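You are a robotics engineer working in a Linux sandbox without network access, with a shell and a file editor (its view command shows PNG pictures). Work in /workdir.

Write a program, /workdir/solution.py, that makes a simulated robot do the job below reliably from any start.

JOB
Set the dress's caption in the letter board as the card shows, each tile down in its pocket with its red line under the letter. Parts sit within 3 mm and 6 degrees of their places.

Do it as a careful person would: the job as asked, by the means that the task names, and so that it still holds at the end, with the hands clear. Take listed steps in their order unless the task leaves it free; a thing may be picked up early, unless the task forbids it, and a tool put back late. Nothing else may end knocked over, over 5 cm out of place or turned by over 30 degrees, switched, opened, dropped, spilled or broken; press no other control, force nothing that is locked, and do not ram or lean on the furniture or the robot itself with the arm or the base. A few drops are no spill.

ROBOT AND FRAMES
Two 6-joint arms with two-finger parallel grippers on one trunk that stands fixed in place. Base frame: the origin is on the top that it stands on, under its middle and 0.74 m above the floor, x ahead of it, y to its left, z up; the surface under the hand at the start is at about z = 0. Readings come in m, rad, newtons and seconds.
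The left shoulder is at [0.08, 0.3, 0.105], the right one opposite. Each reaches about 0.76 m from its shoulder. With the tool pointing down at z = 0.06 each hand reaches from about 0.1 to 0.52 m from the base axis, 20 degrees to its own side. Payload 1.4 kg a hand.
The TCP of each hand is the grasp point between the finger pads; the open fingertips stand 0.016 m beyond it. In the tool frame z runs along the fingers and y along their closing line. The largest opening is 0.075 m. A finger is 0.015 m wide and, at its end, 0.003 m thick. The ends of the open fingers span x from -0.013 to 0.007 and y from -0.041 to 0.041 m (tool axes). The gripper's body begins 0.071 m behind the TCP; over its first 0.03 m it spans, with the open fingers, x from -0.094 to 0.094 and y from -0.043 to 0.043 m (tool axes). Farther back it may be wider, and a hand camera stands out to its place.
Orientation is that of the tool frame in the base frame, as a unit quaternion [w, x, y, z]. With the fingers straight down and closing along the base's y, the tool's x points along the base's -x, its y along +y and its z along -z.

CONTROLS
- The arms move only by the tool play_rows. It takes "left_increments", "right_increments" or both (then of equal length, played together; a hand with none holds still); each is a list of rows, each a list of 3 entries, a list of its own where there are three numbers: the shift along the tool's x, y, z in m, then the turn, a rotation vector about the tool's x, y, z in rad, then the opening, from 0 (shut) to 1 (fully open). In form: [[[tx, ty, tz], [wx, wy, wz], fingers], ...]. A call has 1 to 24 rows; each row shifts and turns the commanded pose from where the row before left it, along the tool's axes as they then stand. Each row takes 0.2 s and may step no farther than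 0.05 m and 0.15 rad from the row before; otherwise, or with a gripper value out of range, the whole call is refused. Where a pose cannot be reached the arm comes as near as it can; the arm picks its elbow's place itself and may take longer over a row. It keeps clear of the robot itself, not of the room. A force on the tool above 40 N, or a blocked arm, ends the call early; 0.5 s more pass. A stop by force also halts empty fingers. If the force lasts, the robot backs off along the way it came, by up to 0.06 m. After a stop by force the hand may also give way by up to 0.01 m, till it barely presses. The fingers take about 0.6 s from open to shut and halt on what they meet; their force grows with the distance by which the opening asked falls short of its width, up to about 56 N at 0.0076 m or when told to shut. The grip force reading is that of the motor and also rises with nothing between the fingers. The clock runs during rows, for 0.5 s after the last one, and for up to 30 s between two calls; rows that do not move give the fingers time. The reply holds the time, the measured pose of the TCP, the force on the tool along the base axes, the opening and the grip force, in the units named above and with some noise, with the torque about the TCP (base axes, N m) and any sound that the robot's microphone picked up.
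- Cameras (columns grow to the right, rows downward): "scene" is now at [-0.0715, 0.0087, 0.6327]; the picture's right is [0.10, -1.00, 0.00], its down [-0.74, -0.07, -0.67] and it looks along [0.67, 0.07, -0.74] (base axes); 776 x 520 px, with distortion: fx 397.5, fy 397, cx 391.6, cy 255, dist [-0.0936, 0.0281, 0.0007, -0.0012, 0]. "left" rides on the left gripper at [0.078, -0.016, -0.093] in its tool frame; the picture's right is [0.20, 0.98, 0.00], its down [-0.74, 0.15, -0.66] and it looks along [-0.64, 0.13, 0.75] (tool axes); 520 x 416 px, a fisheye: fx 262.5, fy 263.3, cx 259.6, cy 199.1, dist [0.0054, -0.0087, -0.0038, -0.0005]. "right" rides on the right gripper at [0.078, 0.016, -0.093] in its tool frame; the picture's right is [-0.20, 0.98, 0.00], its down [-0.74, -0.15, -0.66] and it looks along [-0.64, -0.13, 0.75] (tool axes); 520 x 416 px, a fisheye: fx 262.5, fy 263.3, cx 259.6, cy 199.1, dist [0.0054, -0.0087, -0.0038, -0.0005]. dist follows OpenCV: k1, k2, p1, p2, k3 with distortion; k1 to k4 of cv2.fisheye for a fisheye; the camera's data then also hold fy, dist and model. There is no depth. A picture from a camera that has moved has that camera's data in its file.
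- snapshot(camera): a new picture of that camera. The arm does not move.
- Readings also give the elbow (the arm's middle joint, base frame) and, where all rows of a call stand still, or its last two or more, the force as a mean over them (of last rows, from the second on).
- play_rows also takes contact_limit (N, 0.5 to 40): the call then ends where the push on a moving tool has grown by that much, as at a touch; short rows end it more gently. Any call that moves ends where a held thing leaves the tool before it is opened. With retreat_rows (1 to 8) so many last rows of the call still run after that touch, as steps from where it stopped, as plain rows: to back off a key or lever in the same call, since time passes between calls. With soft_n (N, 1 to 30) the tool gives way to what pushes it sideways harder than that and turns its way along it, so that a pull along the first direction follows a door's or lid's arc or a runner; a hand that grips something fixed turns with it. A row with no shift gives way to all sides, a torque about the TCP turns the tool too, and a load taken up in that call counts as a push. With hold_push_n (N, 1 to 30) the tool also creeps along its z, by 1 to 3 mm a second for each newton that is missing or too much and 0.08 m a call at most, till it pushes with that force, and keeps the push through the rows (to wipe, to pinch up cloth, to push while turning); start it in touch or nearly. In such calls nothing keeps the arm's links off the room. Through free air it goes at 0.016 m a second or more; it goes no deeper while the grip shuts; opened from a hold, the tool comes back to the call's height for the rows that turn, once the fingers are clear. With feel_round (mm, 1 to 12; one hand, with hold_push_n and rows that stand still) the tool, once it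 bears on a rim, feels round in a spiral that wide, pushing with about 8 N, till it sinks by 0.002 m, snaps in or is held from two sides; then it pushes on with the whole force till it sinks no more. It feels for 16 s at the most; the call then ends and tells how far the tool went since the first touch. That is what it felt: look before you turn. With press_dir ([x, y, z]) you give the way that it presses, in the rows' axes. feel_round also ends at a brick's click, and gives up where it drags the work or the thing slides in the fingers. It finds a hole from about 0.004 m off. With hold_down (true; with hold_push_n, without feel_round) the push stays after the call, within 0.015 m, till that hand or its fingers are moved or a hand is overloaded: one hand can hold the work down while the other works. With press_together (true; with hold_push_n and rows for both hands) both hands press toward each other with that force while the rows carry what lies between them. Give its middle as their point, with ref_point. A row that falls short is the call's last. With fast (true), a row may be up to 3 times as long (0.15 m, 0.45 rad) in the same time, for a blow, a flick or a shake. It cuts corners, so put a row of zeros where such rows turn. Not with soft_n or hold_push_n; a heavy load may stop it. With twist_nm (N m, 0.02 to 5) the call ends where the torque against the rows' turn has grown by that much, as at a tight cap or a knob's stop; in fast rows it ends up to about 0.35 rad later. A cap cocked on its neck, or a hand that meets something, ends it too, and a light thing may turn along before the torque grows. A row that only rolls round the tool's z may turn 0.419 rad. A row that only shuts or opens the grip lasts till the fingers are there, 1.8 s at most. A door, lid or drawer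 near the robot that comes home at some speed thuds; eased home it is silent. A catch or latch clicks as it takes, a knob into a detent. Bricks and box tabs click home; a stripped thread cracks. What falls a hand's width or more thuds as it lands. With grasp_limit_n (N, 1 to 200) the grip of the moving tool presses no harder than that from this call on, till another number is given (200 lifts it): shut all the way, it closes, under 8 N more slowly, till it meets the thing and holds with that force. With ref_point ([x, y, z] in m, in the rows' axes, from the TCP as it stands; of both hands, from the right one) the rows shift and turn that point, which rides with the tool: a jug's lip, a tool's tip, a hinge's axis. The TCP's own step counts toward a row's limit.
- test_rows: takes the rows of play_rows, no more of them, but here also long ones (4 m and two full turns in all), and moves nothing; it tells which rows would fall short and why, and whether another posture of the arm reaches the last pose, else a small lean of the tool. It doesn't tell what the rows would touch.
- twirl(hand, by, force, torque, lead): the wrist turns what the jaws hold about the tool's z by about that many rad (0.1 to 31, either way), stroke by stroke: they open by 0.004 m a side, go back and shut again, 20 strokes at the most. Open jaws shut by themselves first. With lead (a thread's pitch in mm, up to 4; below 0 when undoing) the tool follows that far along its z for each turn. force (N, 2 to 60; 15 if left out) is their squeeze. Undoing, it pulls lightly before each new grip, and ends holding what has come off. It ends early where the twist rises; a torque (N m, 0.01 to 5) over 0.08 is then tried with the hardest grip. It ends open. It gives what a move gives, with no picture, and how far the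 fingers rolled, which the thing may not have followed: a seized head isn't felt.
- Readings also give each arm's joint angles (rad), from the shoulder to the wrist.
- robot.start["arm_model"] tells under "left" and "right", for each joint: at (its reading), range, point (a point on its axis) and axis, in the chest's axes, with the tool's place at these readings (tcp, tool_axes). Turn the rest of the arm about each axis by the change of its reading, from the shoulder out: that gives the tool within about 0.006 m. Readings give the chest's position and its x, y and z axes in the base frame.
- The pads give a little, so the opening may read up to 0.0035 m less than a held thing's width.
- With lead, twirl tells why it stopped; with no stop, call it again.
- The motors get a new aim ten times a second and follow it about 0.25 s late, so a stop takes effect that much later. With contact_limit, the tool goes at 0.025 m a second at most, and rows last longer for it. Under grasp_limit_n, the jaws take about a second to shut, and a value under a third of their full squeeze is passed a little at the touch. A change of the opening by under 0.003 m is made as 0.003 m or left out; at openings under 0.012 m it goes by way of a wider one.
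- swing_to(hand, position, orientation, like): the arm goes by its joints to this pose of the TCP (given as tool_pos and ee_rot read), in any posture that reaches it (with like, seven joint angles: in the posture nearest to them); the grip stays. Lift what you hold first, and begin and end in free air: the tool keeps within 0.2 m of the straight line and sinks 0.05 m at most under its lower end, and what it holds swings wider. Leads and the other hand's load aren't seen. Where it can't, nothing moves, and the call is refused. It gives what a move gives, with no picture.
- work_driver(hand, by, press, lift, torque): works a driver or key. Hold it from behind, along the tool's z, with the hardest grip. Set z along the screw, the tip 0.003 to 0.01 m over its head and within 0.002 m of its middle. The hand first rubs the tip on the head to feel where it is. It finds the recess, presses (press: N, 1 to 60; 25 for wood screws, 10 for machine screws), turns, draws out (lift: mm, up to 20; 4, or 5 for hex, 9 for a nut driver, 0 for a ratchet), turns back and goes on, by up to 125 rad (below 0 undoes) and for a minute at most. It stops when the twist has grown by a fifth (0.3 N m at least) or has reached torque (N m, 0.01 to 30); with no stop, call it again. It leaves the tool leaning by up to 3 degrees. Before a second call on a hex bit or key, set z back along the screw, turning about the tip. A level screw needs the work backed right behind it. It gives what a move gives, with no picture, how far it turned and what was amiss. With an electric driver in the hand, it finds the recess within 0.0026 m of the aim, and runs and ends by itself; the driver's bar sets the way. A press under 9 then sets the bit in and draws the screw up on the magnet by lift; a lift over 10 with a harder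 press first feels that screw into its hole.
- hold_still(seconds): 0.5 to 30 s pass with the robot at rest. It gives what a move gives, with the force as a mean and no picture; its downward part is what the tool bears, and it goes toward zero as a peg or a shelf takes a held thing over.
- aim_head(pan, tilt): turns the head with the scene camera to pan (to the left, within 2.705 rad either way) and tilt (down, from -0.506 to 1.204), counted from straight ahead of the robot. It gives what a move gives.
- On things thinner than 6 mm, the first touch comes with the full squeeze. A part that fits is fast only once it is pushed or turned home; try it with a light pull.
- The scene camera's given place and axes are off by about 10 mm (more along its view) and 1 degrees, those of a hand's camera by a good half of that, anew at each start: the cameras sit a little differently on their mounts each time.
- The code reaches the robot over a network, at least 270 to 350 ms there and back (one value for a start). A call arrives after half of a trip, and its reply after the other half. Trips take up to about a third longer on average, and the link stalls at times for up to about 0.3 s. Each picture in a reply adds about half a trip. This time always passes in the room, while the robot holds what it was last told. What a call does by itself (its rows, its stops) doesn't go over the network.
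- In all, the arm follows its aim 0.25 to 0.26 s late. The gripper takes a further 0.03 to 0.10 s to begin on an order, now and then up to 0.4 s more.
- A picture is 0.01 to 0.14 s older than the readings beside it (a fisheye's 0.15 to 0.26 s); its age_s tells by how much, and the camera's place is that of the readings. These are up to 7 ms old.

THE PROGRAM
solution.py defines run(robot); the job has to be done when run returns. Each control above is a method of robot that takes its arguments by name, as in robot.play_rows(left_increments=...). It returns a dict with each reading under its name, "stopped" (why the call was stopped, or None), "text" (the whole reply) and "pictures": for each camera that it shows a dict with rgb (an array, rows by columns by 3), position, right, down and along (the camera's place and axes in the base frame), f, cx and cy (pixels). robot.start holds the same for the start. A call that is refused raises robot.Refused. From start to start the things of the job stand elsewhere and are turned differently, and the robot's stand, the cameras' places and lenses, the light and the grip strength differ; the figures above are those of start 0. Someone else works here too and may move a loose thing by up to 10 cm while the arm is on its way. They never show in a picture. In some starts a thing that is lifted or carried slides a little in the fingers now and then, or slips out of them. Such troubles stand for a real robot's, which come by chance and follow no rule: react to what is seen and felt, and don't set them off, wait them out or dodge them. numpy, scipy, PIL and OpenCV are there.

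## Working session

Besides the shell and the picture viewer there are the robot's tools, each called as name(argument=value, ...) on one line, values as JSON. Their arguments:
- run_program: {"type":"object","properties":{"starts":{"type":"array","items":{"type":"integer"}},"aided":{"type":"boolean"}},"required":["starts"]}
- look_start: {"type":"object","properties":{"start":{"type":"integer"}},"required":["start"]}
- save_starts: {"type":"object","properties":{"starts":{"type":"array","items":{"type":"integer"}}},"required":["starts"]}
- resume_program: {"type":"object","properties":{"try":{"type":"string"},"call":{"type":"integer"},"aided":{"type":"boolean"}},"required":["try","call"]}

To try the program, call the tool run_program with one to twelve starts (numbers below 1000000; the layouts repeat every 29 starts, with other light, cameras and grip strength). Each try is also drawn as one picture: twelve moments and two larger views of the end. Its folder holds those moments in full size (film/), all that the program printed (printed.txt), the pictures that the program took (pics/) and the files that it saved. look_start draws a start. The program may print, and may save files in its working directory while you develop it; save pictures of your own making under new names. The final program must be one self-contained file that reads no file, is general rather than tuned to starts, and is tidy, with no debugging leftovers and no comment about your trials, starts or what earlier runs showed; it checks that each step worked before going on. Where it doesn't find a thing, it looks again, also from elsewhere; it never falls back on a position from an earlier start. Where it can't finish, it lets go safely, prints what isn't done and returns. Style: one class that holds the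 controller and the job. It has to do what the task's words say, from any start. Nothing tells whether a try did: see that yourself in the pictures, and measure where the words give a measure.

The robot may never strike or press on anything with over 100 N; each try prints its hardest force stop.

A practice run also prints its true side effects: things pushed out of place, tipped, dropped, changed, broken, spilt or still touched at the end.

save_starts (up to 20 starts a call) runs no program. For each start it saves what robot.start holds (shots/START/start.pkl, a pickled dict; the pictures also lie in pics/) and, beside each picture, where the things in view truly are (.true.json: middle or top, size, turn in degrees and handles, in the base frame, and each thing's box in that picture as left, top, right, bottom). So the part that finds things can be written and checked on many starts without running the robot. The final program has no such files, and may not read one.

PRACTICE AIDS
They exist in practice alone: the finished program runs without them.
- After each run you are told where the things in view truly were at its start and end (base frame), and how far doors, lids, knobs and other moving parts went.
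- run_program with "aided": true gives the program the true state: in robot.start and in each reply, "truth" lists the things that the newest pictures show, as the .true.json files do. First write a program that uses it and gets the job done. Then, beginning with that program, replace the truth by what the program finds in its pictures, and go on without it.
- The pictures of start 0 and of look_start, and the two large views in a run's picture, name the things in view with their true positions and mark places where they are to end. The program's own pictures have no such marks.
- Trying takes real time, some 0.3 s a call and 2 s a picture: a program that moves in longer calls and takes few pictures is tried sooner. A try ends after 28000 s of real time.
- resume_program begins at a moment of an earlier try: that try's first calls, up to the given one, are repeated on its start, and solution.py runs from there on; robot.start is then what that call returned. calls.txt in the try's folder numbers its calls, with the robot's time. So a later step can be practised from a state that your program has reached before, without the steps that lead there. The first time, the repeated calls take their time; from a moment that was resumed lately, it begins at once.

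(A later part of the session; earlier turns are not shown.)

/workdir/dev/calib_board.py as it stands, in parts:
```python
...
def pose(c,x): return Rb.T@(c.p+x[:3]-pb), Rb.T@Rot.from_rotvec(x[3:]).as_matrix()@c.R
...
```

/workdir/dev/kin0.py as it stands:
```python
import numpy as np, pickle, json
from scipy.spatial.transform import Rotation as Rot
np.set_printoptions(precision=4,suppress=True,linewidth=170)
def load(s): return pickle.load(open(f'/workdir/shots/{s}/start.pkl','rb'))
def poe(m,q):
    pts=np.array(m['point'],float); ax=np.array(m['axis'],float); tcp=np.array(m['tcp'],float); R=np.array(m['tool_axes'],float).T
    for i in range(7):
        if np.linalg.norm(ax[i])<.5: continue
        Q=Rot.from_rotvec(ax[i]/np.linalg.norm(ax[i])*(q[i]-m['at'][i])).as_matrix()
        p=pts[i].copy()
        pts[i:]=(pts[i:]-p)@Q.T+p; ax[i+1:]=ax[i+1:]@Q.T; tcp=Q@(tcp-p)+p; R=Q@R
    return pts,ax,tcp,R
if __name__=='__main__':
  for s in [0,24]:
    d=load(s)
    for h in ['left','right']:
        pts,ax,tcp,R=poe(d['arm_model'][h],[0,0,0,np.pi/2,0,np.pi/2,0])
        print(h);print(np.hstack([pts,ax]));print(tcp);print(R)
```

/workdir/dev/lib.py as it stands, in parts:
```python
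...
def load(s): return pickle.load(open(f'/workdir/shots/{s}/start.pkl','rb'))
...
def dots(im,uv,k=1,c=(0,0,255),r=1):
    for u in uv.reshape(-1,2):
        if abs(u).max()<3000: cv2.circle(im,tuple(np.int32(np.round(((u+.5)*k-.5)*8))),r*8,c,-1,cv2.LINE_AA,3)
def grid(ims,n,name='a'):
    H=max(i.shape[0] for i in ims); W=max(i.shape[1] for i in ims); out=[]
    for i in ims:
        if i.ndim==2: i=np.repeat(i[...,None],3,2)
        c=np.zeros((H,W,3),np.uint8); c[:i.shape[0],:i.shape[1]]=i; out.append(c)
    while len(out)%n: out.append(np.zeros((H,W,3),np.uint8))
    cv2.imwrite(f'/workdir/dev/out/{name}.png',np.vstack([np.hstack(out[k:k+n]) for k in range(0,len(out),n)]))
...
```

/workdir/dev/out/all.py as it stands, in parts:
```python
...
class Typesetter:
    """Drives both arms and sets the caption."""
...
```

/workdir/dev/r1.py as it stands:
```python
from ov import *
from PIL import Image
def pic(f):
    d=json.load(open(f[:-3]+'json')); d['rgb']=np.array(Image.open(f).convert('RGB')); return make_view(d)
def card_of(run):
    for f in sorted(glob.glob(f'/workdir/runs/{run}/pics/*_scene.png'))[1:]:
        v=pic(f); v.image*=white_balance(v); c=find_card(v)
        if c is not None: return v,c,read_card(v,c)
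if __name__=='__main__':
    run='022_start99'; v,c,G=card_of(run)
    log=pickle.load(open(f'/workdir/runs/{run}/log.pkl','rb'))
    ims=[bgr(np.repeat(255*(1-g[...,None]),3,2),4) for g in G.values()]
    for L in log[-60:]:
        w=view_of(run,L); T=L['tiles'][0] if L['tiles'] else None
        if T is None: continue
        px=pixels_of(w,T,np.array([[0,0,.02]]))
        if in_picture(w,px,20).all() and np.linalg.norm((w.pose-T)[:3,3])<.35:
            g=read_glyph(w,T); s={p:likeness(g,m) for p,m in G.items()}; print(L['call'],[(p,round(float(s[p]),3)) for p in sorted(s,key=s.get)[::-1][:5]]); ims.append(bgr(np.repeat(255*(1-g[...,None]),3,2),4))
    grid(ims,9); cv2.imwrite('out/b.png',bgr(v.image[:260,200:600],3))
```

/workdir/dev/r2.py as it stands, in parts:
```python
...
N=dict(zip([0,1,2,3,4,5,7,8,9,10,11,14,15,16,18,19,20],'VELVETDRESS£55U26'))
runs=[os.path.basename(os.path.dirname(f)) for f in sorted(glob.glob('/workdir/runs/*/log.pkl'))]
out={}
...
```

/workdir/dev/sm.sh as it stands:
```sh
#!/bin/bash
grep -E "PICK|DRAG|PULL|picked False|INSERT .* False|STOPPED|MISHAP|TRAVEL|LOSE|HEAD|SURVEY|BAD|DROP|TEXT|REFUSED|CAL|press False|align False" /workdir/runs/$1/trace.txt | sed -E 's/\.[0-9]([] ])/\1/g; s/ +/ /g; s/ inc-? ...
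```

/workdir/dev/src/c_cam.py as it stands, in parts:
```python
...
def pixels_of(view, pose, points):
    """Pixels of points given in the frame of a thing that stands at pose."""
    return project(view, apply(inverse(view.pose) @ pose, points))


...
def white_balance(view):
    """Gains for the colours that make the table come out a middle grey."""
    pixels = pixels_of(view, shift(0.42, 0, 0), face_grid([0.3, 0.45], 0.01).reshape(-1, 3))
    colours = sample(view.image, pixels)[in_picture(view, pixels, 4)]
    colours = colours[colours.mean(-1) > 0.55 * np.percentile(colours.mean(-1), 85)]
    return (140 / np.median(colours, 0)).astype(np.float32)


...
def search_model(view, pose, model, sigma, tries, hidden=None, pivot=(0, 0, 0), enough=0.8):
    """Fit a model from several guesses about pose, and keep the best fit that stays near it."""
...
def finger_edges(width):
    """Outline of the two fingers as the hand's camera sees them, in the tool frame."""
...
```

```bash
cd /workdir/dev; cat /workdir/runs/023_start128/trace.txt | cut -c1-150 | tail; ls /workdir/runs/023_start128/pics | grep right.png; cat > r5.py <<'E'
from r1 import *
fs=sorted(glob.glob('/workdir/runs/023_start128/pics/*_right.png'))[1:]; ims=[]
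d=load(12); 
for f in fs:
    v=pic(f); v.image*=white_balance(v)
    J=Typesetter(Record(start=d)); arm=J.arms[1]; v.pose=arm.told_mount; edges=finger_edges(.075)
    fit=search_model(v,np.eye(4),lambda eye:edges,[0.005]*3+[0.004]*3,25,pivot=v.pose[:3,3]); print(f,fit.share,fit.count,mm(fit.pose))
    im=bgr(v.image,1); dots(im,pixels_of(v,fit.pose,edges[:,:3])); dots(im,pixels_of(v,np.eye(4),edges[:,:3]),1,(0,255,0)); ims.append(im)
grid(ims,2)
E
python3 r5.py
```

```text
   8 HEAD board [521.5  56.6 -91.9] 17
  11   look l board False  None 
  15   look l board True  0.70 368 [ 4.0  3.6  1.8 -1.7 -0.1  0.5]
  18   look l board True  0.77 437 [-0.3  1.7 -1.0 -0.2 -0.1  0.3]
  21   look l board True  0.80 410 [ 1.1 -2.9 -0.9  0.3  0.2 -0.4]
  25   look l board True  0.81 380 [-0.4  0.4  1.8 -0.6  0.2 -0.3]
  28   look l board True  0.76 386 [-1.1  0.0  0.0 -0.1 -0.3  0.2]
  28 CAL left [ 0.2 -0.2 -0.1 -1.6 -0.0  1.4] [-0.2  0.3 -1.8] [ -0.6  -0.2   0.1 -10.5   6.8   1.6] tiles 11
000_right.png
037_right.png
044_right.png
048_right.png
052_right.png
/workdir/runs/023_start128/pics/037_right.png 0.6527777777777778 47 [ 6.1 -4.3 -9.3  0.5 -0.3  0.3]
/workdir/runs/023_start128/pics/044_right.png 0.5972222222222222 43 [ 6.3 -4.4 -9.8  0.3  0.1  0.3]
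/workdir/runs/023_start128/pics/048_right.png 0.6111111111111112 44 [ 6.3 -4.5 -9.9  0.1 -0.  -0. ]
/workdir/runs/023_start128/pics/052_right.png 0.625 45 [  6.4  -4.4 -10.1   0.1  -0.2   0.2]
```

View /workdir/dev/out/a.png

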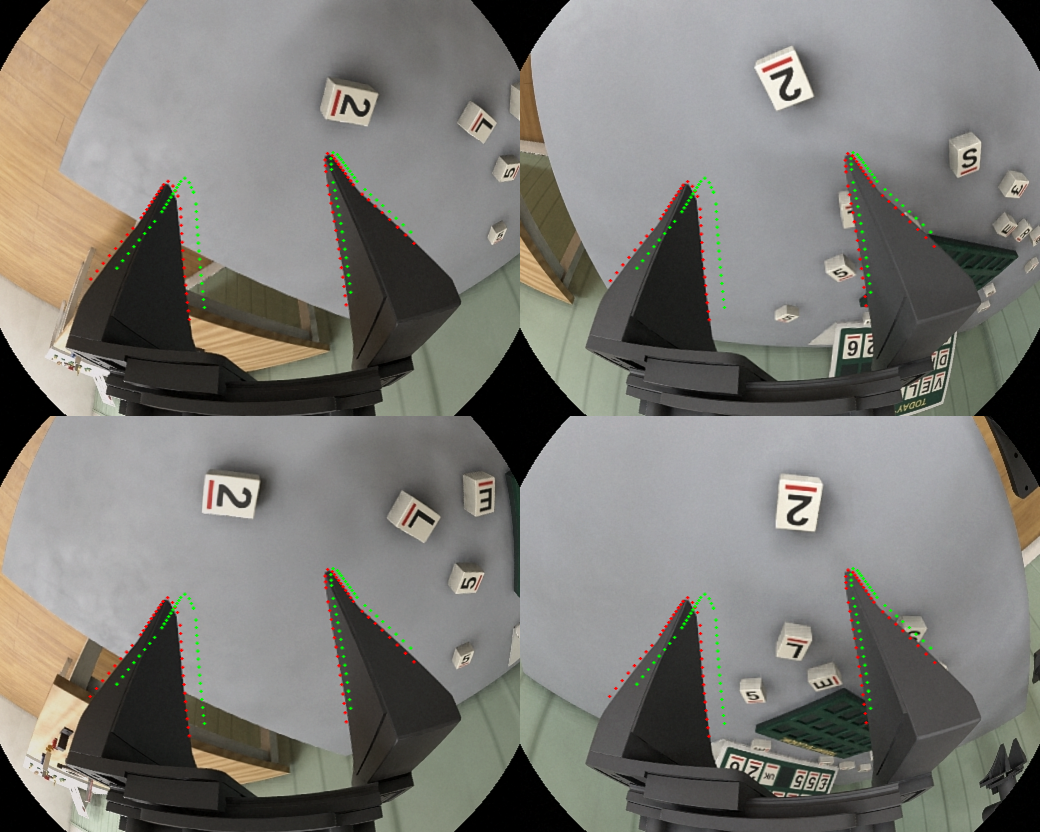

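```bash
cd /workdir/dev; cat > r5.py <<'E'
from r1 import *
J=Typesetter(Record(start=load(12))); edges=finger_edges(.075)
def fits(f,arm,sig,**k):
    v=pic(f); v.image*=white_balance(v); v.pose=arm.told_mount
    return v,search_model(v,np.eye(4),lambda eye:edges,sig,25,pivot=v.pose[:3,3],**k)
if __name__=='__main__':
  fs=sorted(glob.glob('/workdir/runs/023_start128/pics/*_right.png')); ims=[]
  for f in fs[:3]:
    for r in (.004,.01,.03):
        v,fit=fits(f,J.arms[1],[0.006]*3+[r]*3,enough=.95); print(f[-13:],r,round(fit.share,2),fit.count,np.round(fit.offset*np.repeat([1e3,57.3],3),1))
        if f==fs[1] and r!=.01: im=bgr(v.image,3); dots(im,pixels_of(v,fit.pose,edges[:,:3]),3); ims.append(im[420:1050,200:1350])
  grid(ims,1)
E
python3 r5.py
```

```text
000_right.png 0.004 0.68 49 [  6.   -3.6 -10.6   0.3   0.2   0.2]
000_right.png 0.01 0.97 70 [  5.9  -1.5 -10.9   1.5   0.3   0.3]
000_right.png 0.03 0.96 69 [  5.9  -1.2 -10.8   1.6   0.3   0.3]
037_right.png 0.004 0.67 48 [  5.9  -3.6 -10.2   0.3   0.2   0.2]
037_right.png 0.01 0.96 69 [  6.4  -2.7 -10.9   1.2   0.2  -0.2]
037_right.png 0.03 0.99 71 [  5.8  -1.2 -10.8   1.7   0.3   0.3]
044_right.png 0.004 0.61 44 [  6.   -3.6 -10.6   0.3   0.2   0.2]
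044_right.png 0.01 0.93 67 [  5.7  -1.5 -11.1   1.5   0.4   0.3]
044_right.png 0.03 0.94 68 [  5.    0.6 -10.8   1.9   0.6   1.2]
```

View /workdir/dev/out/a.png

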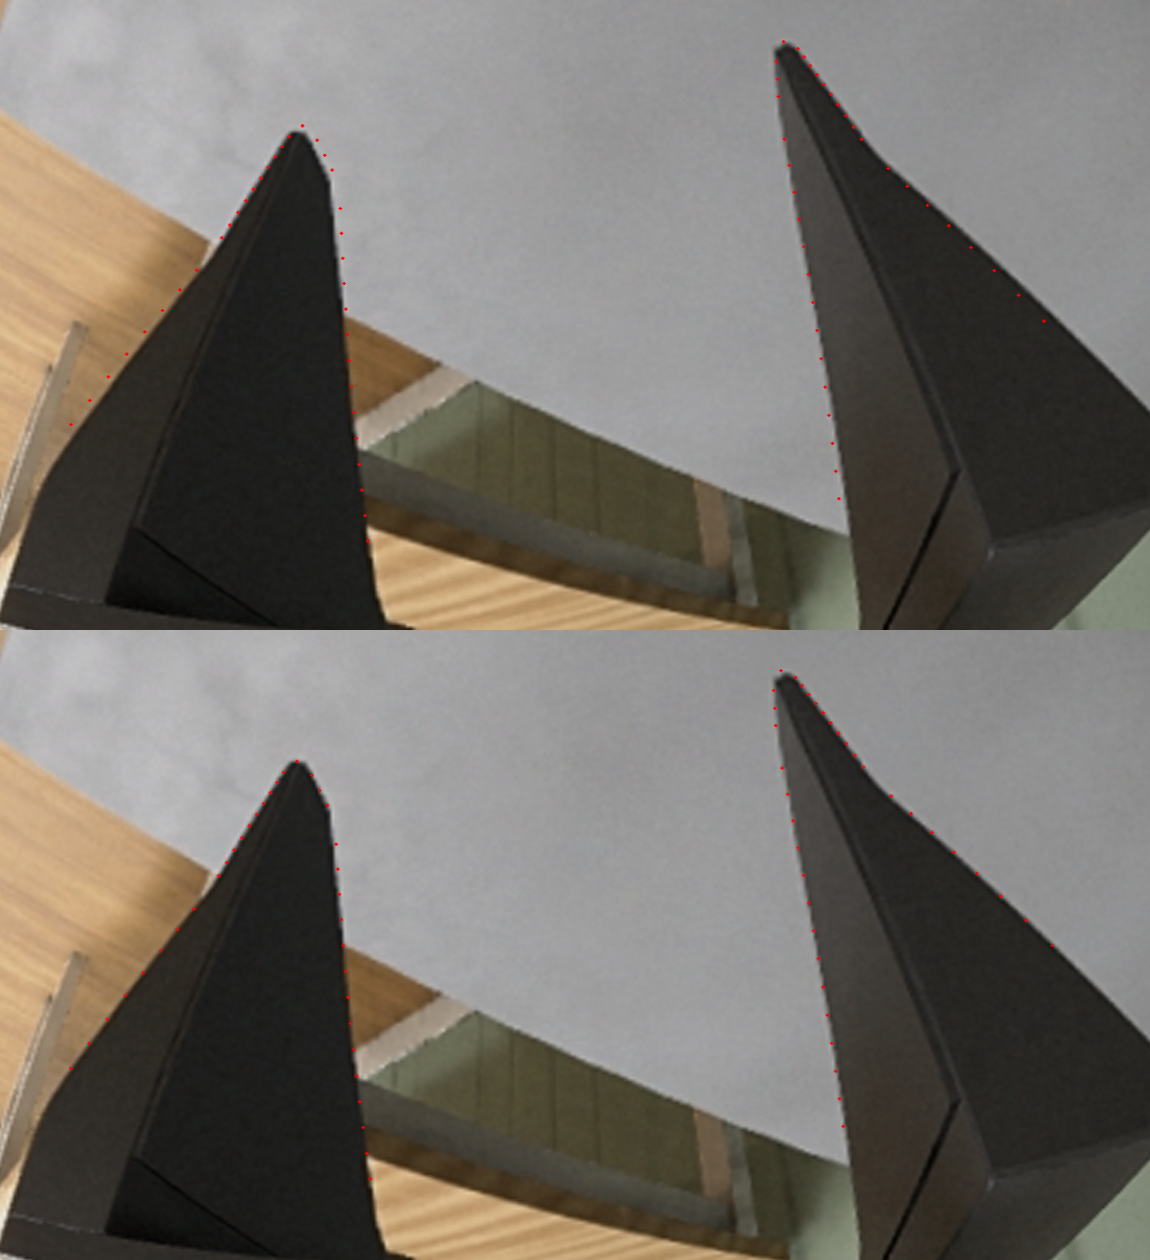

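```bash
cd /workdir/dev; cat > r6.py <<'E'
from r5 import *
runs=sorted({os.path.basename(os.path.dirname(f)).split('_')[1]:os.path.dirname(f) for f in sorted(glob.glob('/workdir/runs/*/log.pkl'))}.values())
R={}
for run in runs:
  for arm in J.arms:
    fs=sorted(glob.glob(f'{run}/pics/*_{arm.name}.png'),key=lambda f:int(os.path.basename(f).split('_')[0]))[:3]
    if len(fs)<3: continue
    for r in (.004,.01):
        F=[fits(f,arm,[0.005]*3+[r]*3,enough=.8 if r<.005 else .9)[1] for f in fs]
        R.setdefault(r,[]).append([[f.share,*f.offset*np.repeat([1e3,57.3],3),*(f.pose[:3,3]*1e3)] for f in F])
for r,A in R.items():
    A=np.array(A); print(r,len(A),'share pct',np.percentile(A[:,1,0],(0,5,25,50)).round(2),'spread',A[:,1,1:7].std(0).round(2),'mean',A[:,1,1:7].mean(0).round(2),'max',abs(A[:,1,1:7]).max(0).round(1))
    d=A[:,1,1:]-np.median(A[:,:,1:],1); print('  repeat rms',(A[:,:,1:].std(1)**2).mean(0).round(3)**.5,'max',abs(d).max(0).round(2))
d=np.array(R[.004])[:,1,1:]-np.array(R[.01])[:,1,1:]; print('diff rms',d.std(0).round(2),abs(d).max(0).round(2))
E
python3 r6.py
```

```text
0.004 92 share pct [0.24 0.71 0.83 0.89] spread [5.03 3.59 4.71 0.31 0.11 0.12] mean [-0.88  0.1  -0.46  0.06 -0.03  0.04] max [12.5  8.5 12.2  0.6  0.4  0.4]
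  repeat rms [0.5225 0.5215 0.8228 0.0707 0.0632 0.0548 0.5148 0.4701 0.8228] max [1.02 1.19 1.3  0.4  0.47 0.27 1.44 0.1  0.6 ]
0.01 92 share pct [0.25 0.9  0.94 0.97] spread [4.83 3.67 4.84 0.74 0.24 0.27] mean [-0.82  0.23 -0.22  0.16 -0.04  0.01] max [11.7  8.9 12.5  1.4  0.8  0.9]
  repeat rms [0.845  0.7294 1.342  0.1517 0.1049 0.1643 0.824  0.4899 1.3635] max [4.08 2.2  3.05 0.5  0.35 0.77 5.41 0.35 2.51]
diff rms [0.42 0.79 0.72 0.49 0.26 0.24 0.12 0.12 0.48] [1.38 2.97 2.57 1.16 0.84 0.79 0.6  0.49 2.77]
```

```bash
cd /workdir/dev; ./sm.sh 023_start53 150 | head -70
```

```text
 8 HEAD board [417 55 -91] 17
 27 CAL left [ 0 0 0 5 -1 -3] [0 0 0] [-0 -0 -0 -8 7 -0] tiles 10
 49 CAL right [-0 -0 -0 2 0 -1] [-1 -0 -1] [-0 0 -0 5 3 -0] tiles 13
 102 SURVEY 53 17 of 17 U:0.97(140,229,-0) D:0.99(254,116,-1) T:0.98(268,223,0) £:0.98(243,30,0) 2:0.99(442,-363,-1) E:0.99(237,-217,-0) 5:0.98(542,-1
 102 PICK E [ 341 -149 -0] right q2 tilt20 -> 4 cost 0.2
 128 PICK V [410 270 -0] left q0 tilt15 -> 3 cost 0.1
 155 PICK L [ 657 -276 -0] right q2 tilt40 -> 2 cost 1.3
 181 align False
 196 MISHAP
 197 align False
 198 INSERT 2 False
 199 MISHAP
 199 TRAVEL FAILED right [ 561 -283 66] [ 52 216 -207 4 58 6]
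 201 MISHAP
 201 TRAVEL FAILED right [ 551 -319 66] [ 22 243 -186 4 63 6]
 207 MISHAP
 210 PICK L [ 597 -241 0] right q2 tilt30 -> 2 cost 1.3
 213 LOSE L [ 597 -241 0]
 213 picked False 0.058 
 251 SURVEY 38 14 of 15 D:0.99(254,116,-1) E:0.99(236,-217,-1) £:0.98(243,30,0) 2:0.99(442,-363,-1) 5:0.98(543,-163,-2) 5:0.98(596,-125,1) V:0.99(522,
 251 PICK T [268 226 -0] left q0 tilt25 -> 5 cost 0.4
 274 PICK S [379 402 -0] left q0 tilt10 -> 11 cost 0.1
 297 PICK S [577 -48 -0] right q1 tilt30 -> 10 cost 0.8
 323 PICK U [139 229 -1] left q0 tilt-5 -> 18 cost 0.2
 327 STOPPED stopped in row 13 (left hand): the arm was blocked (arm near the robot's body); the commanded pose is now the measured o
 327 TEXT left hand out of reach, approached as far as the arm can: row 13 (row 13: the arm would meet the robot's body; short by 0.008 m and 0 rad)
 328 MISHAP
 328 TRAVEL FAILED left [139 229 71] [-24 -1 -9 0 -0 -0]
 328 picked False 0.0585 
 328 PICK U [139 229 -1] left q0 tilt15 -> 18 cost 0.8
 330 TEXT left hand out of reach, approached as far as the arm can: row 17 (row 17: the arm would meet the robot's body; short by 0.012 m and 0.035 ra
 331 STOPPED stopped (left hand): the arm was blocked (arm near the robot's body); the commanded pose is now the measured one
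 333 TEXT left hand out of reach, approached as far as the arm can: row 3 (row 3: the arm would meet the robot's body; short by 0.009 m and 0 rad)
 334 MISHAP
 336 picked False 0.0465 
 336 PICK U [141 227 -0] left q2 tilt5 -> [205 185] cost 1.2
 341 TEXT left hand out of reach, approached as far as the arm can: row 2 (row 2: the arm would meet the robot's body; short by 0.008 m and 0 rad)
 342 MISHAP
 344 picked False 0.046 
 344 PICK U [143 228 -0] left q3 tilt-25 -> [205 185] cost 1.6
 348 TEXT left hand out of reach, approached as far as the arm can: row 3 (row 3: the arm would meet the robot's body; short by 0.003 m and 0 rad)
 349 TEXT left hand out of reach, approached as far as the arm can: row 2 (row 2: the arm would meet the robot's body; short by 0.006 m and 0 rad)
 351 TEXT left hand out of reach, approached as far as the arm can: row 1 (row 1: the arm would meet the robot's body; short by 0.009 m and 0 rad)
 352 MISHAP
 354 picked False 0.0418 
 354 PICK U [139 227 -1] left q0 tilt15 -> 18 cost 1.7
 356 TEXT left hand out of reach, approached as far as the arm can: row 17 (row 17: the arm would meet the robot's body; short by 0.012 m and 0.035 ra
 357 STOPPED stopped (left hand): the arm was blocked (arm near the robot's body); the commanded pose is now the measured one
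 359 TEXT left hand out of reach, approached as far as the arm can: row 2 (row 2: the arm would meet the robot's body; short by 0.005 m and 0 rad)
 360 MISHAP
 362 picked False 0.046 
 362 PICK U [142 228 -1] left q0 tilt-5 -> 18 cost 2.2
 363 STOPPED stopped in row 7 (left hand): the arm was blocked (arm near the robot's body); the commanded pose is now the measured on
 363 TEXT left hand out of reach, approached as far as the arm can: row 7 (row 7: the arm would meet the robot's body; short by 0.005 m and 0.017 rad)
 364 MISHAP
 364 TRAVEL FAILED left [142 228 70] [ 1 -1 -27 -1 -4 0]
 364 picked False 0.058 
 364 PICK U [142 228 -1] left q2 tilt-5 -> [205 185] cost 2.3
 370 TEXT left hand out of reach, approached as far as the arm can: row 1 (row 1: the arm would meet the robot's body; short by 0.006 m and 0 rad)
 371 MISHAP
 373 picked False 0.0465 
 373 PICK U [142 228 -0] left q3 tilt-25 -> [205 185] cost 2.6
 377 TEXT left hand out of reach, approached as far as the arm can: row 3 (row 3: the arm would meet the robot's body; short by 0.004 m and 0 rad)
 378 TEXT left hand out of reach, approached as far as the arm can: row 2 (row 2: the arm would meet the robot's body; short by 0.006 m and 0 rad)
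 380 TEXT left hand out of reach, approached as far as the arm can: row 1 (row 1: the arm would meet the robot's body; short by 0.009 m and 0 rad)
 381 MISHAP
 383 picked False 0.0425 
 383 PICK U [139 227 -1] left q2 tilt5 -> [205 185] cost 3.0
 388 TEXT left hand out of reach, approached as far as the arm can: row 1 (row 1: the arm would meet the robot's body; short by 0.003 m and 0 rad)
 389 MISHAP
```

```bash
cd /workdir/dev; sed -n '/^ 155 PICK/,/^ 214/p' /workdir/runs/023_start53/trace.txt | cut -c1-130; cat reach.py | head -30; cat base_exp.py | head -40
```

```text
 155 PICK L [ 657.7 -276.1   -0.8] right q2 tilt40 inc0 w38 -> 2 cost 1.3
 162   look r board False  None 
 163    nudge 1 [-1.3 -1.2 -3.4] lead [1.3 1.3 3.5]
 164   look r board False  None 
 164     tile clear 0.71 70 [ 0.6  0.5 -0.1  0.0  0.0  0.4]
 165    nudge 1 [-0.6 -0.9 -1.0] lead [0.6 0.9 1.0]
 166   look r board False  None 
 166     tile clear 0.80 35 [-1.2  0.8  0.2 -0.0  0.0 -0.5]
 169   look r board False  None 
 169     tile found 0.52 29 [-0.2  0.5  0.1  0.0  0.1  0.0]
 169  picked True 0.0372 [-2.5  0.5  1.3  0.0  0.3  0.0]
 172   look r board True  0.76 182 [-0.4  0.7  0.9 -0.1  0.4 -0.2]
 172     tile found 0.54 30 [ 0.1  0.4 -0.3  0.0 -0.6 -0.0]
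 174    nudge 1 [0.6 0.0 0.0] lead [-0.4  0.1  0.2]
 175   look r board True  0.55 124 [-0.6 -0.2  0.4  0.0  0.1  0.1]
 175     tile clear 0.74 26 [-8.8  0.4 -5.6 -0.6 -5.5 -0.4]
 175     offset [-8.1  0.9  5.4 -0.7 -5.6 -0.6]
 176    nudge 1 [ 0.0 -0.1 -1.9] lead [0.0 0.4 2.8]
 177   look r board True  0.53 115 [-0.3  0.5  0.3  0.2  0.2 -0.1]
 177     tile found 0.69 49 [ 6.3  0.5 -0.4 -0.4  3.3  2.1]
 177     offset [ 7.0 -0.6  7.6 -0.0  2.7  2.4]
 178    nudge 1 [ 0.0 -0.0  0.5] lead [ 0.1  0.3 -0.1]
 179   look r board True  0.57 130 [-1.2 -0.8 -0.0 -0.0  0.2  0.1]
 179     tile clear 0.77 43 [ 0.9  0.4  0.2 -0.0  0.1 -0.1]
 179     offset [ 2.1  0.9 10.5  0.6  0.1 -2.2]
 180    nudge 1 [-0.2 -0.6 -0.8] lead [0.2 1.0 1.2]
 181   look r board True  0.57 132 [0.9 1.0 0.1 0.2 0.1 0.0]
 181     tile found 0.54 53 [ 4.7  0.4  0.4 -0.5  3.0  2.1]
 181     offset [ 4.7 -1.2 10.1 -0.6  2.9  1.9]
 181  align False
 185   look r board True  0.73 182 [-1.6 -0.5 -0.3 -0.2  0.3  0.2]
 185     tile found 0.84 68 [-3.4  0.4 -0.3  0.4 -2.1  0.1]
 188    nudge 2 [0.3 0.1 0.1] lead [-0.3  0.4  1.6]
 189   look r board True  0.58 131 [-0.0  0.3  0.8  0.0  0.1 -0.0]
 189     tile clear 0.74 26 [-8.7  0.0 -5.8 -0.8 -5.9 -0.4]
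 189     offset [-8.5 -0.4  5.3 -1.2 -6.2 -0.3]
 190    nudge 1 [-0.8 -0.3 -0.8] lead [1.0 1.0 3.2]
 191   look r board True  0.52 114 [-0.1  0.6  0.4  0.3  0.2  0.1]
 191     tile clear 0.88 30 [-9.7 -0.1 -1.5 -0.6 -5.5 -0.2]
 191     offset [-9.0 -1.7  8.2 -0.2 -6.1 -0.0]
 193    nudge 2 [0.6 5.0 5.2] lead [-0.6 -7.6 -6.7]
 194   look r board True  0.37 56 [ 1.2  1.0  0.0  0.0  0.0 -0.1]
 194     tile found 0.70 32 [  0.7   0.9   3.9   1.8 -12.0   1.7]
 194     offset [ -6.3  -0.1  23.9   3.6 -10.3   2.9]
 196 MISHAP
 196    nudge 2 [ 6.6  3.5 25.7] lead [-0.4 -0.3 -1.6]
 197   look r board False  None 
 197     tile found 0.57 26 [-0.5  0.5  0.4  0.1  0.5  0.0]
 197  align False
 198 INSERT 2 False
 199 MISHAP
 199 TRAVEL FAILED right [ 561.3 -283.9   66.6] [  52.0  216.9 -207.0    4.0   58.4    6.1]
 200   look r board True  0.81 308 [ 0.6  0.9 -0.6 -0.2 -0.4  0.0]
 200     tile clear 0.72 33 [-9.1  0.8 -4.1 -0.5 -4.6 -0.3]
 201 MISHAP
 201 TRAVEL FAILED right [ 551.7 -319.1   66.8] [  22.9  243.7 -186.6    4.1   63.0    6.5]
 202   look r board True  0.80 303 [-0.4 -0.0 -0.3 -0.2 -0.1  0.3]
 202     tile clear 0.72 33 [ 0.1  0.7 -0.1  0.1 -0.1  0.0]
 205   look r board False  None 
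 205     tile found 0.50 23 [ 0.4  0.2 -0.5  0.0 -0.9  0.0]
 207 MISHAP
 210   look r board False  None 
 210 PUT DOWN
 210 PICK L [ 597.5 -241.8    0.0] right q2 tilt30 inc0 w38 -> 2 cost 1.3
 213   look r board False  None 
 213 LOSE L [ 597.5 -241.8    0.0]
 213  picked False 0.058 
 216   look r board False  None 
 219   look r board False  None 
 225   look l board False  None 
 228   look l board True  0.93 84 [-0.6 -1.6 -0.4 -0.5  0.2  0.1]
 231   look l board False  None 
 234   look l board False  None 
 237   look l board False  None 
 241   look l board False  None 
 245   look l board True  0.90 155 [-0.8  0.0  0.9 -0.3  0.2 -0.3]
 248   look l board True  0.92 167 [ 0.2  0.1 -0.1 -0.0  0.1 -0.0]
 251   look l board False  None 
 251 SURVEY 38 14 of 15 D:0.99(254,116,-1) E:0.99(236,-217,-1) £:0.98(243,30,0) 2:0.99(442,-363,-1) 5:0.98(543,-163,-2) 5:0.98(596
 251 PICK T [268.2 226.5  -0.6] left q0 tilt25 inc0 w38 -> 5 cost 0.4
 254   look l board True  0.68 206 [ 1.4  1.4 -0.9 -0.1  0.2 -0.1]
 255    nudge 1 [-0.2 -0.1 -1.1] lead [0.1 0.2 1.0]
 256   look l board True  0.55 130 [-1.2  0.6  0.3 -0.1 -0.1 -0.4]
 256     tile clear 0.89 91 [-0.1 -0.5  0.4 -0.0 -0.0 -0.4]
 257    nudge 1 [-0.6  0.4 -0.4] lead [ 0.5 -0.3  0.3]
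 258   look l board True  0.45 70 [ 0.7 -0.5  0.4 -0.1  0.1 -0.1]
 258     tile clear 0.79 71 [-0.3 -0.2  0.2  0.0  0.0  0.1]
 261   look l board True  0.65 133 [-1.5  0.6 -0.4 -0.1 -0.0 -0.2]
 261     tile clear 0.89 91 [-0.2 -0.4 -0.7  0.1  0.7 -0.1]
 261  picked True 0.0372 [-0.0 -0.4 -0.1  0.1  0.6 -0.1]
 264   look l board True  0.67 135 [ 2.1  1.9  0.4  0.1 -0.6 -0.1]
 264     tile clear 0.85 87 [ 0.3 -0.4 -3.5 -0.0 -1.3 -0.0]
 266    nudge 1 [ 0.4  0.2 -0.7] lead [-0.1 -0.6  1.0]
 267   look l board True  0.61 113 [ 0.2  0.6  0.3 -0.0 -0.2 -0.0]
 267     tile clear 0.92 94 [ 1.5 -0.1 -0.7 -0.0 -0.8 -0.0]
 267     offset [ 0.9  0.4  8.1  0.1 -0.7  0.2]
 267  align True
 269   look l board True  0.68 127 [-0.0  0.3 -0.2  0.1 -0.2 -0.1]
 269     tile clear 0.91 80 [ 0.0 -0.1  0.1 -0.0 -0.2 -0.0]
 269     offset [ 0.3  0.4 -0.1  0.1 -0.4  0.1]
 269  press True
 274   look l board True  0.71 154 [ 0.8  0.9  0.8  0.4 -0.2 -0.0]
 274     tile clear 1.00 60 [-0.6  0.4 -0.3  0.1  0.3  0.1]
 274     offset [-0.6  0.4 -0.2  0.1  0.3  0.1]
 274   CHECK 5 ok
 274 INSERT 5 True
 274 PICK S [379.4 402.1  -0.3] left q0 tilt10 inc0 w38 -> 11 cost 0.1
 278   look l board False  None 
 279    nudge 1 [-0.4 -1.5 -0.5] lead [0.6 1.5 0.6]
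 280   look l board False  None 
 280     tile clear 0.73 83 [-0.1 -0.6 -0.5  0.0  0.0 -0.0]
 281    nudge 1 [ 0.3 -0.1  0.6] lead [-0.3  0.1 -0.6]
 282   look l board False  None 
 282     tile found 0.70 69 [ 0.2 -0.0  0.2  0.0  0.0  0.2]
 285   look l board False  None 
 285     tile clear 0.77 87 [-0.6  0.3  0.4  0.1  1.2 -0.1]
 285  picked True 0.0375 [-0.2  0.3 -0.0  0.1  1.0 -0.1]
 289   look l board True  0.86 203 [ 0.7  0.3  0.8 -0.1 -0.2 -0.0]
 289     tile clear 0.73 82 [-0.4  0.0  0.4  0.1 -0.5 -0.1]
 291    nudge 1 [ 0.2 -0.3 -0.5] lead [-0.2  0.2  0.7]
 292   look l board True  0.76 170 [ 0.3 -0.0  0.3  0.1 -0.0 -0.1]
 292     tile clear 0.72 81 [ 0.1  0.0  0.0  0.0 -1.0 -0.1]
 292     offset [ 0.1  0.3  9.4 -0.2 -1.1  0.1]
 292  align True
 294   look l board True  0.74 164 [-0.2 -0.4  0.0  0.1 -0.1  0.2]
 294     tile clear 0.73 72 [-0.1 -0.0  0.1 -0.0 -0.4 -0.0]
 294     offset [-0.0 -0.2 -0.5 -0.2 -0.5  0.0]
 294  press True
 297   look l board True  0.90 219 [-0.4  0.9 -0.1 -0.2 -0.0  0.2]
 297     tile clear 1.00 60 [-0.2 -0.1 -0.5 -0.0  0.3 -0.0]
 297     offset [-0.2 -0.1 -0.4 -0.0  0.3 -0.0]
 297   CHECK 11 ok
 297 INSERT 11 True
 297 PICK S [577.7 -48.8  -0.4] right q1 tilt30 inc0 w30 -> 10 cost 0.8
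 304   look r board False  None 
 306    nudge 2 [0.7 1.1 2.9] lead [-0.5  0.4 -0.2]
 307   look r board False  None 
 307     tile clear 0.82 73 [ 0.6  0.3  0.0  0.0 -0.0 -0.0]
 308    nudge 1 [ 0.5 -0.2  1.0] lead [-0.4  1.8  1.7]
 309   look r board False  None 
 309     tile clear 0.87 39 [ 0.7  0.8  0.7  0.0 -0.0 -0.3]
 312   look r board False  None 
 312     tile clear 0.74 81 [ 0.5 -0.5 -0.9 -0.2 -0.1  0.1]
 312  picked True 0.029 [ 0.5  0.1 -1.2  0.2 -0.1  0.1]
 315   look r board True  0.74 297 [-1.1 -0.9  1.8  0.2  0.1 -0.1]
 315     tile found 0.70 76 [ 0.5  0.3 -0.0  0.0 -0.0  0.1]
 317    nudge 1 [-0.3 -0.4 -0.7] lead [0.3 0.5 1.1]
 318   look r board True  0.66 254 [-0.2 -0.8  0.3  0.2  0.0  0.1]
 318     tile clear 0.77 84 [ 0.6  0.0 -0.0 -0.0 -0.1  0.1]
 318     offset [ 1.0  0.1  8.7 -0.3 -0.1 -0.1]
 318  align True
 320   look r board True  0.63 233 [-0.2 -0.1 -0.2  0.1  0.1 -0.1]
 320     tile clear 0.87 76 [ 0.4 -0.4  0.2  0.6 -0.0  0.1]
 320     offset [-0.4 -0.0 -0.7  0.5  0.3 -0.0]
 320  press True
 323   look r board True  0.76 288 [ 0.1  0.7  1.1 -0.1 -0.0 -0.0]
 323     tile clear 1.00 50 [-0.1  0.1 -0.7  0.6 -0.1 -0.2]
 323     offset [-0.1  0.1 -0.4  0.6 -0.1 -0.2]
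 323   CHECK 10 ok
 323 INSERT 10 True
 323 PICK U [139.2 229.3  -1.0] left q0 tilt-5 inc0 w38 -> 18 cost 0.2
 327 STOPPED stopped in row 13 (left hand): the arm was blocked (arm near the robot's body); the commanded pose is now the measure
 327 TEXT left hand out of reach, approached as far as the arm can: row 13 (row 13: the arm would meet the robot's body; short by 
 328 MISHAP
 328 TRAVEL FAILED left [139.8 229.6  71.1] [-24.5  -1.3  -9.3   0.5  -0.9  -0.6]
 328  picked False 0.0585 
 328 PICK U [139.2 229.3  -1.0] left q0 tilt15 inc0 w38 -> 18 cost 0.8
 330 TEXT left hand out of reach, approached as far as the arm can: row 17 (row 17: the arm would meet the robot's body; short by 
 331 STOPPED stopped (left hand): the arm was blocked (arm near the robot's body); the commanded pose is now the measured one
 332   look l board True  0.86 228 [ 0.4  0.4  0.3 -0.2  0.3 -0.1]
 333 TEXT left hand out of reach, approached as far as the arm can: row 3 (row 3: the arm would meet the robot's body; short by 0.
 334 MISHAP
 334    nudge 2 [ 5.8 -8.7 28.4] lead [-0.1  0.1 -0.4]
 336   look l board True  0.89 287 [-0.2  1.5 -0.7 -0.1  0.4  0.1]
 336  picked False 0.0465 
 336 PICK U [141.6 227.9  -0.3] left q2 tilt5 inc0 w38 -> [205.0 185.0] cost 1.2
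 340   look l board False  None 
 341 TEXT left hand out of reach, approached as far as the arm can: row 2 (row 2: the arm would meet the robot's body; short by 0.
 342 MISHAP
 342    nudge 2 [ 2.9 -6.1 24.5] lead [-1.0  1.1 -0.4]
 344   look l board True  0.82 91 [-0.5  1.8  0.2  0.3  0.6  0.1]
 344  picked False 0.046 
 344 PICK U [143.0 228.1  -0.7] left q3 tilt-25 inc0 w30 -> [205.0 185.0] cost 1.6
 347   look l board False  None 
 348 TEXT left hand out of reach, approached as far as the arm can: row 3 (row 3: the arm would meet the robot's body; short by 0.
 349 TEXT left hand out of reach, approached as far as the arm can: row 2 (row 2: the arm would meet the robot's body; short by 0.
 349    nudge 2 [3.3 0.2 5.1] lead [-5.1 -0.7 -8.1]
 350   look l board False  None 
 350     tile clear 0.74 71 [-0.4 -0.4 -0.3 -0.0  0.0 -0.3]
 351 TEXT left hand out of reach, approached as far as the arm can: row 1 (row 1: the arm would meet the robot's body; short by 0.
 352 MISHAP
 352    nudge 2 [ 3.9  1.0 23.3] lead [-0.2 -0.3 -0.0]
 354   look l board False  None 
 354  picked False 0.0418 
 354 PICK U [139.4 227.9  -1.2] left q0 tilt15 inc0 w38 -> 18 cost 1.7
 356 TEXT left hand out of reach, approached as far as the arm can: row 17 (row 17: the arm would meet the robot's body; short by 
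 357 STOPPED stopped (left hand): the arm was blocked (arm near the robot's body); the commanded pose is now the measured one
 358   look l board True  0.86 234 [ 1.3 -0.5  0.0 -0.1  0.3  0.1]
 359 TEXT left hand out of reach, approached as far as the arm can: row 2 (row 2: the arm would meet the robot's body; short by 0.
 360 MISHAP
 360    nudge 2 [ 6.4 -6.4 31.2] lead [-0.2  0.0 -0.4]
 362   look l board True  0.90 289 [-0.0  0.8 -0.6 -0.3  0.5  0.3]
 362  picked False 0.046 
 362 PICK U [142.3 228.5  -1.2] left q0 tilt-5 inc0 w38 -> 18 cost 2.2
 363 STOPPED stopped in row 7 (left hand): the arm was blocked (arm near the robot's body); the commanded pose is now the measured
 363 TEXT left hand out of reach, approached as far as the arm can: row 7 (row 7: the arm would meet the robot's body; short by 0.
 364 MISHAP
 364 TRAVEL FAILED left [142.9 228.8  70.9] [  1.8  -1.2 -27.4  -1.1  -4.5   0.5]
 364  picked False 0.058 
 364 PICK U [142.3 228.5  -1.2] left q2 tilt-5 inc0 w38 -> [205.0 185.0] cost 2.3
 369   look l board True  0.81 104 [ 1.6 -0.6 -0.4 -0.2  0.1 -0.1]
 370 TEXT left hand out of reach, approached as far as the arm can: row 1 (row 1: the arm would meet the robot's body; short by 0.
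 371 MISHAP
 371    nudge 2 [ 3.5 -8.7 27.5] lead [-1.0  1.7 -0.0]
 373   look l board True  0.90 175 [1.5 2.1 0.9 0.5 0.3 0.1]
 373  picked False 0.0465 
 373 PICK U [142.2 228.4  -0.9] left q3 tilt-25 inc0 w30 -> [205.0 185.0] cost 2.6
 376   look l board False  None 
 377 TEXT left hand out of reach, approached as far as the arm can: row 3 (row 3: the arm would meet the robot's body; short by 0.
 378 TEXT left hand out of reach, approached as far as the arm can: row 2 (row 2: the arm would meet the robot's body; short by 0.
 378    nudge 2 [3.5 0.2 6.3] lead [-6.0 -0.2 -9.4]
 379   look l board False  None 
 379     tile clear 0.76 73 [-0.2 -0.9 -0.1 -0.0  0.0  0.1]
 380 TEXT left hand out of reach, approached as far as the arm can: row 1 (row 1: the arm would meet the robot's body; short by 0.
 381 MISHAP
 381    nudge 2 [ 3.5  1.4 24.4] lead [-0.2 -0.2 -0.1]
 383   look l board False  None 
 383  picked False 0.0425 
 383 PICK U [139.3 227.9  -1.5] left q2 tilt5 inc0 w38 -> [205.0 185.0] cost 3.0
 387   look l board False  None 
 388 TEXT left hand out of reach, approached as far as the arm can: row 1 (row 1: the arm would meet the robot's body; short by 0.
 389 MISHAP
 389    nudge 2 [ 1.8 -7.4 24.7] lead [-0.6  0.9  0.2]
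 391   look l board False  None 
 391  picked False 0.046 
 391 PICK U [143.9 230.0  -1.2] left q0 tilt5 inc0 w38 -> 18 cost 2.9
 392 MISHAP
 392 TRAVEL FAILED left [134.7 224.6  70.8] [-105.3  -87.9  -30.5    4.8   -0.6   53.5]
 392  picked False 0.058 
 392 PICK U [143.9 230.0  -1.2] left q2 tilt15 inc0 w38 -> [205.0 185.0] cost 3.6
 395   look l board False  None 
 395  picked False 0.058 
 395 PICK U [138.7 229.9  -1.7] left q3 tilt-25 inc0 w30 -> [205.0 185.0] cost 3.7
 398   look l board False  None 
 399 TEXT left hand out of reach, approached as far as the arm can: row 4 (row 4: the arm would meet the robot's body; short by 0.
 400 TEXT left hand out of reach, approached as far as the arm can: row 2 (row 2: the arm would meet the robot's body; short by 0.
 400    nudge 2 [ 3.0 -0.5  5.4] lead [-4.1  1.0 -8.4]
 401   look l board False  None 
 401     tile clear 0.75 72 [-0.1 -0.3 -0.0 -0.0  0.0  0.1]
 402 TEXT left hand out of reach, approached as far as the arm can: row 1 (row 1: the arm would meet the robot's body; short by 0.
 403 MISHAP
 403    nudge 2 [ 2.7 -0.3 23.4] lead [0.2 0.3 0.0]
 405   look l board False  None 
 405  picked False 0.046 
 405 PICK U [139.2 228.0  -1.1] left q0 tilt-15 inc0 w38 -> [205.0 185.0] cost 3.7
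 406 STOPPED stopped in row 21 (left hand): the arm was blocked (arm near the robot's body); the commanded pose is now the measure
 406 REFUSED swing_to it found no way there; nothing moved
 406 MISHAP
 406 TRAVEL FAILED left [141.0 229.1  71.7] [ 3.6  4.4 -2.0 -4.3  0.3 11.9]
 406  picked False 0.058 
 406 PICK U [139.2 228.0  -1.1] left q2 tilt15 inc0 w38 -> [205.0 185.0] cost 4.0
 408 MISHAP
 408 TRAVEL FAILED left [149.7 234.0  71.7] [  51.3  103.4  -52.5  -19.7    6.9 -113.2]
 408  picked False 0.058 
 408 PICK U [139.2 228.0  -1.1] left q0 tilt-25 inc0 w38 -> [205.0 185.0] cost 4.2
 409 TEXT left hand out of reach, approached as far as the arm can: row 16 (row 16: the arm would meet the robot's body; short by 
 409 REFUSED swing_to it found no way there; nothing moved
 410   look l board False  None 
 411 TEXT left hand out of reach, approached as far as the arm can: row 1 (row 1: the arm would meet the robot's body; short by 0.
 412 MISHAP
 412    nudge 2 [ 6.2 -0.4 27.3] lead [ 0.1  0.0 -0.1]
 414   look l board True  0.92 95 [ 0.3 -1.7 -0.4 -0.7 -0.1 -0.1]
 414  picked False 0.05 
 414 PICK U [139.9 228.0  -1.4] left q2 tilt5 inc0 w38 -> [205.0 185.0] cost 4.4
 418   look l board False  None 
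 419 TEXT left hand out of reach, approached as far as the arm can: row 1 (row 1: the arm would meet the robot's body; short by 0.
 420 MISHAP
 420    nudge 2 [ 2.0 -6.0 25.5] lead [-1.2  0.4 -0.5]
 422   look l board False  None 
 422  picked False 0.0457 
 422 PICK U [143.8 229.7  -1.1] left q3 tilt-25 inc0 w30 -> [205.0 185.0] cost 4.6
 425   look l board False  None 
 426 TEXT left hand out of reach, approached as far as the arm can: row 3 (row 3: the arm would meet the robot's body; short by 0.
 427 TEXT left hand out of reach, approached as far as the arm can: row 2 (row 2: the arm would meet the robot's body; short by 0.
 427    nudge 2 [3.2 0.4 6.6] lead [-5.3 -0.5 -9.7]
 428   look l board False  None 
 428     tile clear 0.74 71 [-0.5 -0.6  0.2  0.0  0.0  0.1]
 429 TEXT left hand out of reach, approached as far as the arm can: row 1 (row 1: the arm would meet the robot's body; short by 0.
 430 MISHAP
 430    nudge 2 [ 3.2  1.2 24.6] lead [ 0.1 -0.0 -0.1]
 432   look l board False  None 
 432  picked False 0.0457 
 432 PICK U [139.3 227.4  -1.6] left q0 tilt-15 inc0 w38 -> [205.0 185.0] cost 5.2
 433 STOPPED stopped in row 21 (left hand): the arm was blocked (arm near the robot's body); the commanded pose is now the measure
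 434 MISHAP
 434 TRAVEL FAILED left [141.1 228.5  71.1] [ 3.5  5.2 -2.7 -4.6  0.3 12.6]
 434  picked False 0.0578 
 434 PICK U [139.3 227.4  -1.6] left q2 tilt15 inc0 w38 -> [205.0 185.0] cost 5.5
 438   look l board False  None 
 439 TEXT left hand out of reach, approached as far as the arm can: row 1 (row 1: the arm would meet the robot's body; short by 0.
 440 MISHAP
 440    nudge 2 [ 1.7 -3.5 25.5] lead [-0.1 -0.1  0.2]
 442   look l board False  None 
 442  picked False 0.0457 
 442 PICK U [140.1 231.5  -1.0] left q3 tilt-25 inc0 w30 -> [205.0 185.0] cost 5.6
 445   look l board False  None 
 446 TEXT left hand out of reach, approached as far as the arm can: row 3 (row 3: the arm would meet the robot's body; short by 0.
 447 TEXT left hand out of reach, approached as far as the arm can: row 2 (row 2: the arm would meet the robot's body; short by 0.
 447    nudge 2 [ 3.0 -0.0  5.5] lead [-4.9 -0.1 -8.6]
 448   look l board False  None 
 448     tile clear 0.74 71 [-0.4 -0.7  0.1  0.0  0.0  0.3]
 449 TEXT left hand out of reach, approached as far as the arm can: row 1 (row 1: the arm would meet the robot's body; short by 0.
 450 MISHAP
 450    nudge 2 [ 2.9  0.9 23.3] lead [ 0.2  0.1 -0.0]
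 452   look l board False  None 
 452  picked False 0.042 
 452 PICK U [139.5 227.7  -1.1] left q0 tilt-25 inc0 w38 -> [205.0 185.0] cost 5.7
 453 STOPPED stopped in row 22 (left hand): the arm was blocked (arm near the robot's body); the commanded pose is now the measure
 454 MISHAP
 454 TRAVEL FAILED left [142.4 229.4  71.8] [ 4.3  3.9 -0.3 -3.6 -0.4  7.3]
 454  picked False 0.058 
 454 PICK U [139.5 227.7  -1.1] left q2 tilt5 inc0 w38 -> [205.0 185.0] cost 6.0
 458   look l board False  None 
 459 TEXT left hand out of reach, approached as far as the arm can: row 2 (row 2: the arm would meet the robot's body; short by 0.
 460 MISHAP
import numpy as np, json
from kin0 import *
LIM=np.array([[-2.58,2.58],[-1.536,2.059],[0.035,3.054],[-1.536,1.536],[-1.536,1.536],[-2.059,2.059]])
def grasp_R(psi,th):
    return Rot.from_euler('ZY',[psi,-th]).as_matrix()@np.diag([-1.,1,-1])
def ik(side,p,R):
    c=p-R@np.array([0.044,0,0.1663])
    d=c-np.array([0.06,0.3*side,0.105])
    q1=np.arctan2(d[1],d[0]); r=np.hypot(d[0],d[1])-0.02
    M=Rot.from_euler('z',-q1).as_matrix()@R@np.array([[0,0,-1.],[0,1,0],[1,0,0]])
    pitch,yaw,roll=Rot.from_matrix(M).as_euler('YZX')
    wx=r-0.074*np.cos(pitch); wz=d[2]+0.074*np.sin(pitch)
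    L1,L2=0.264,np.hypot(.245,.06); D=np.hypot(wx,wz)
    ext=L1+L2-D
    if ext<0: return None,ext
    a=np.arccos((L1*L1+D*D-L2*L2)/(2*L1*D)); b=np.pi-np.arccos((L1*L1+L2*L2-D*D)/(2*L1*L2))
    q2=np.arctan2(wx,wz)-a; q4=b+np.arctan2(.06,.245)
    q5=pitch-(q2+q4-np.pi/2)
    return np.array([q1,q2,q4,q5,yaw,roll]),ext
def ok(side,p,R,m=0.04,e=0.004):
    q,ext=ik(side,p,R)
    return q is not None and ext>e and np.all(q>LIM[:,0]+m) and np.all(q<LIM[:,1]-m)
def mintilt(xy,yaw,zs=(0.028,0.06)):
    out={}
    for side in (1,-1):
        for k in range(4):
            psi=yaw+k*np.pi/2
            for t in sorted(range(-60,70,2),key=abs):
                R=grasp_R(psi,np.radians(t))
                if all(ok(side,np.array([*xy,z]),R) for z in zs):
import numpy as np, pickle, time
from scipy.spatial.transform import Rotation as Rot
np.set_printoptions(precision=4,suppress=True,linewidth=170)
def grasp_R(psi,th): return Rot.from_euler('ZY',[psi,-th]).as_matrix()@np.diag([-1.,1,-1])
def quat(R): return [float(v) for v in Rot.from_matrix(R).as_quat(scalar_first=True)]
class X:
    def __init__(s,robot):
        s.r=robot; s.log=[]; s.cmd={}; s.open={'left':1.,'right':1.}; s.last=robot.start; s.log.append(('start',None,robot.start))
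    def rec(s,tag,rep):
        s.last=rep; s.log.append((tag,{k:(v[0].copy(),v[1].copy()) for k,v in s.cmd.items()},rep)); return rep
    def pose(s,h):
        return np.array(s.last[h+'_tool_pos']),Rot.from_quat(s.last[h+'_ee_rot'],scalar_first=True).as_matrix()
    def show(s,h,tag=''):
        p,R=s.pose(h); c=s.cmd.get(h,(p,R))
        print(tag,'t',s.last['t'],'p',p,'err mm',np.round((p-c[0])*1e3,1),'deg',np.round(np.degrees(Rot.from_matrix(R@c[1].T).as_rotvec()),2),'F',s.last[h+'_ft_force'],'w',s.last[h+'_gripper_width'],s.last[h+'_gripper_force'],s.last['stopped'],list(s.last.get('pictures',{})))
    def swing(s,h,p,R,tag='swing'):
        s.cmd[h]=(np.array(p,float),R)
        s.rec(tag,s.r.swing_to(hand=h,position=[float(v) for v in p],orientation=quat(R))); s.show(h,tag)
    def move(s,h,p,R=None,op=None,step=0.03,n=None,still=0,tag='move',**kw):
        p0,R0=s.cmd[h]; R=R0 if R is None else R; p=np.array(p,float)
        if op is not None: s.open[h]=op
        w=Rot.from_matrix(R0.T@R).as_rotvec()
        n=n or int(max(1,np.ceil(np.linalg.norm(p-p0)/step),np.ceil(np.linalg.norm(w)/0.12)))
        rows=[];Rc=R0
        for i in range(n):
            rows.append([list(map(float,Rc.T@(p-p0)/n)),list(map(float,w/n)),s.open[h]]); Rc=Rc@Rot.from_rotvec(w/n).as_matrix()
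        rows+=[[[0,0,0],[0,0,0],s.open[h]]]*still
        s.cmd[h]=(p,R)
        for i in range(0,len(rows),24):
            s.rec(tag,s.r.play_rows(**{h+'_increments':rows[i:i+24]},**kw))
        s.show(h,tag)
    def snap(s,c,tag='snap'): return s.rec(tag,s.r.snapshot(camera=c))
    def save(s): pickle.dump(s.log,open('log.pkl','wb'))
```

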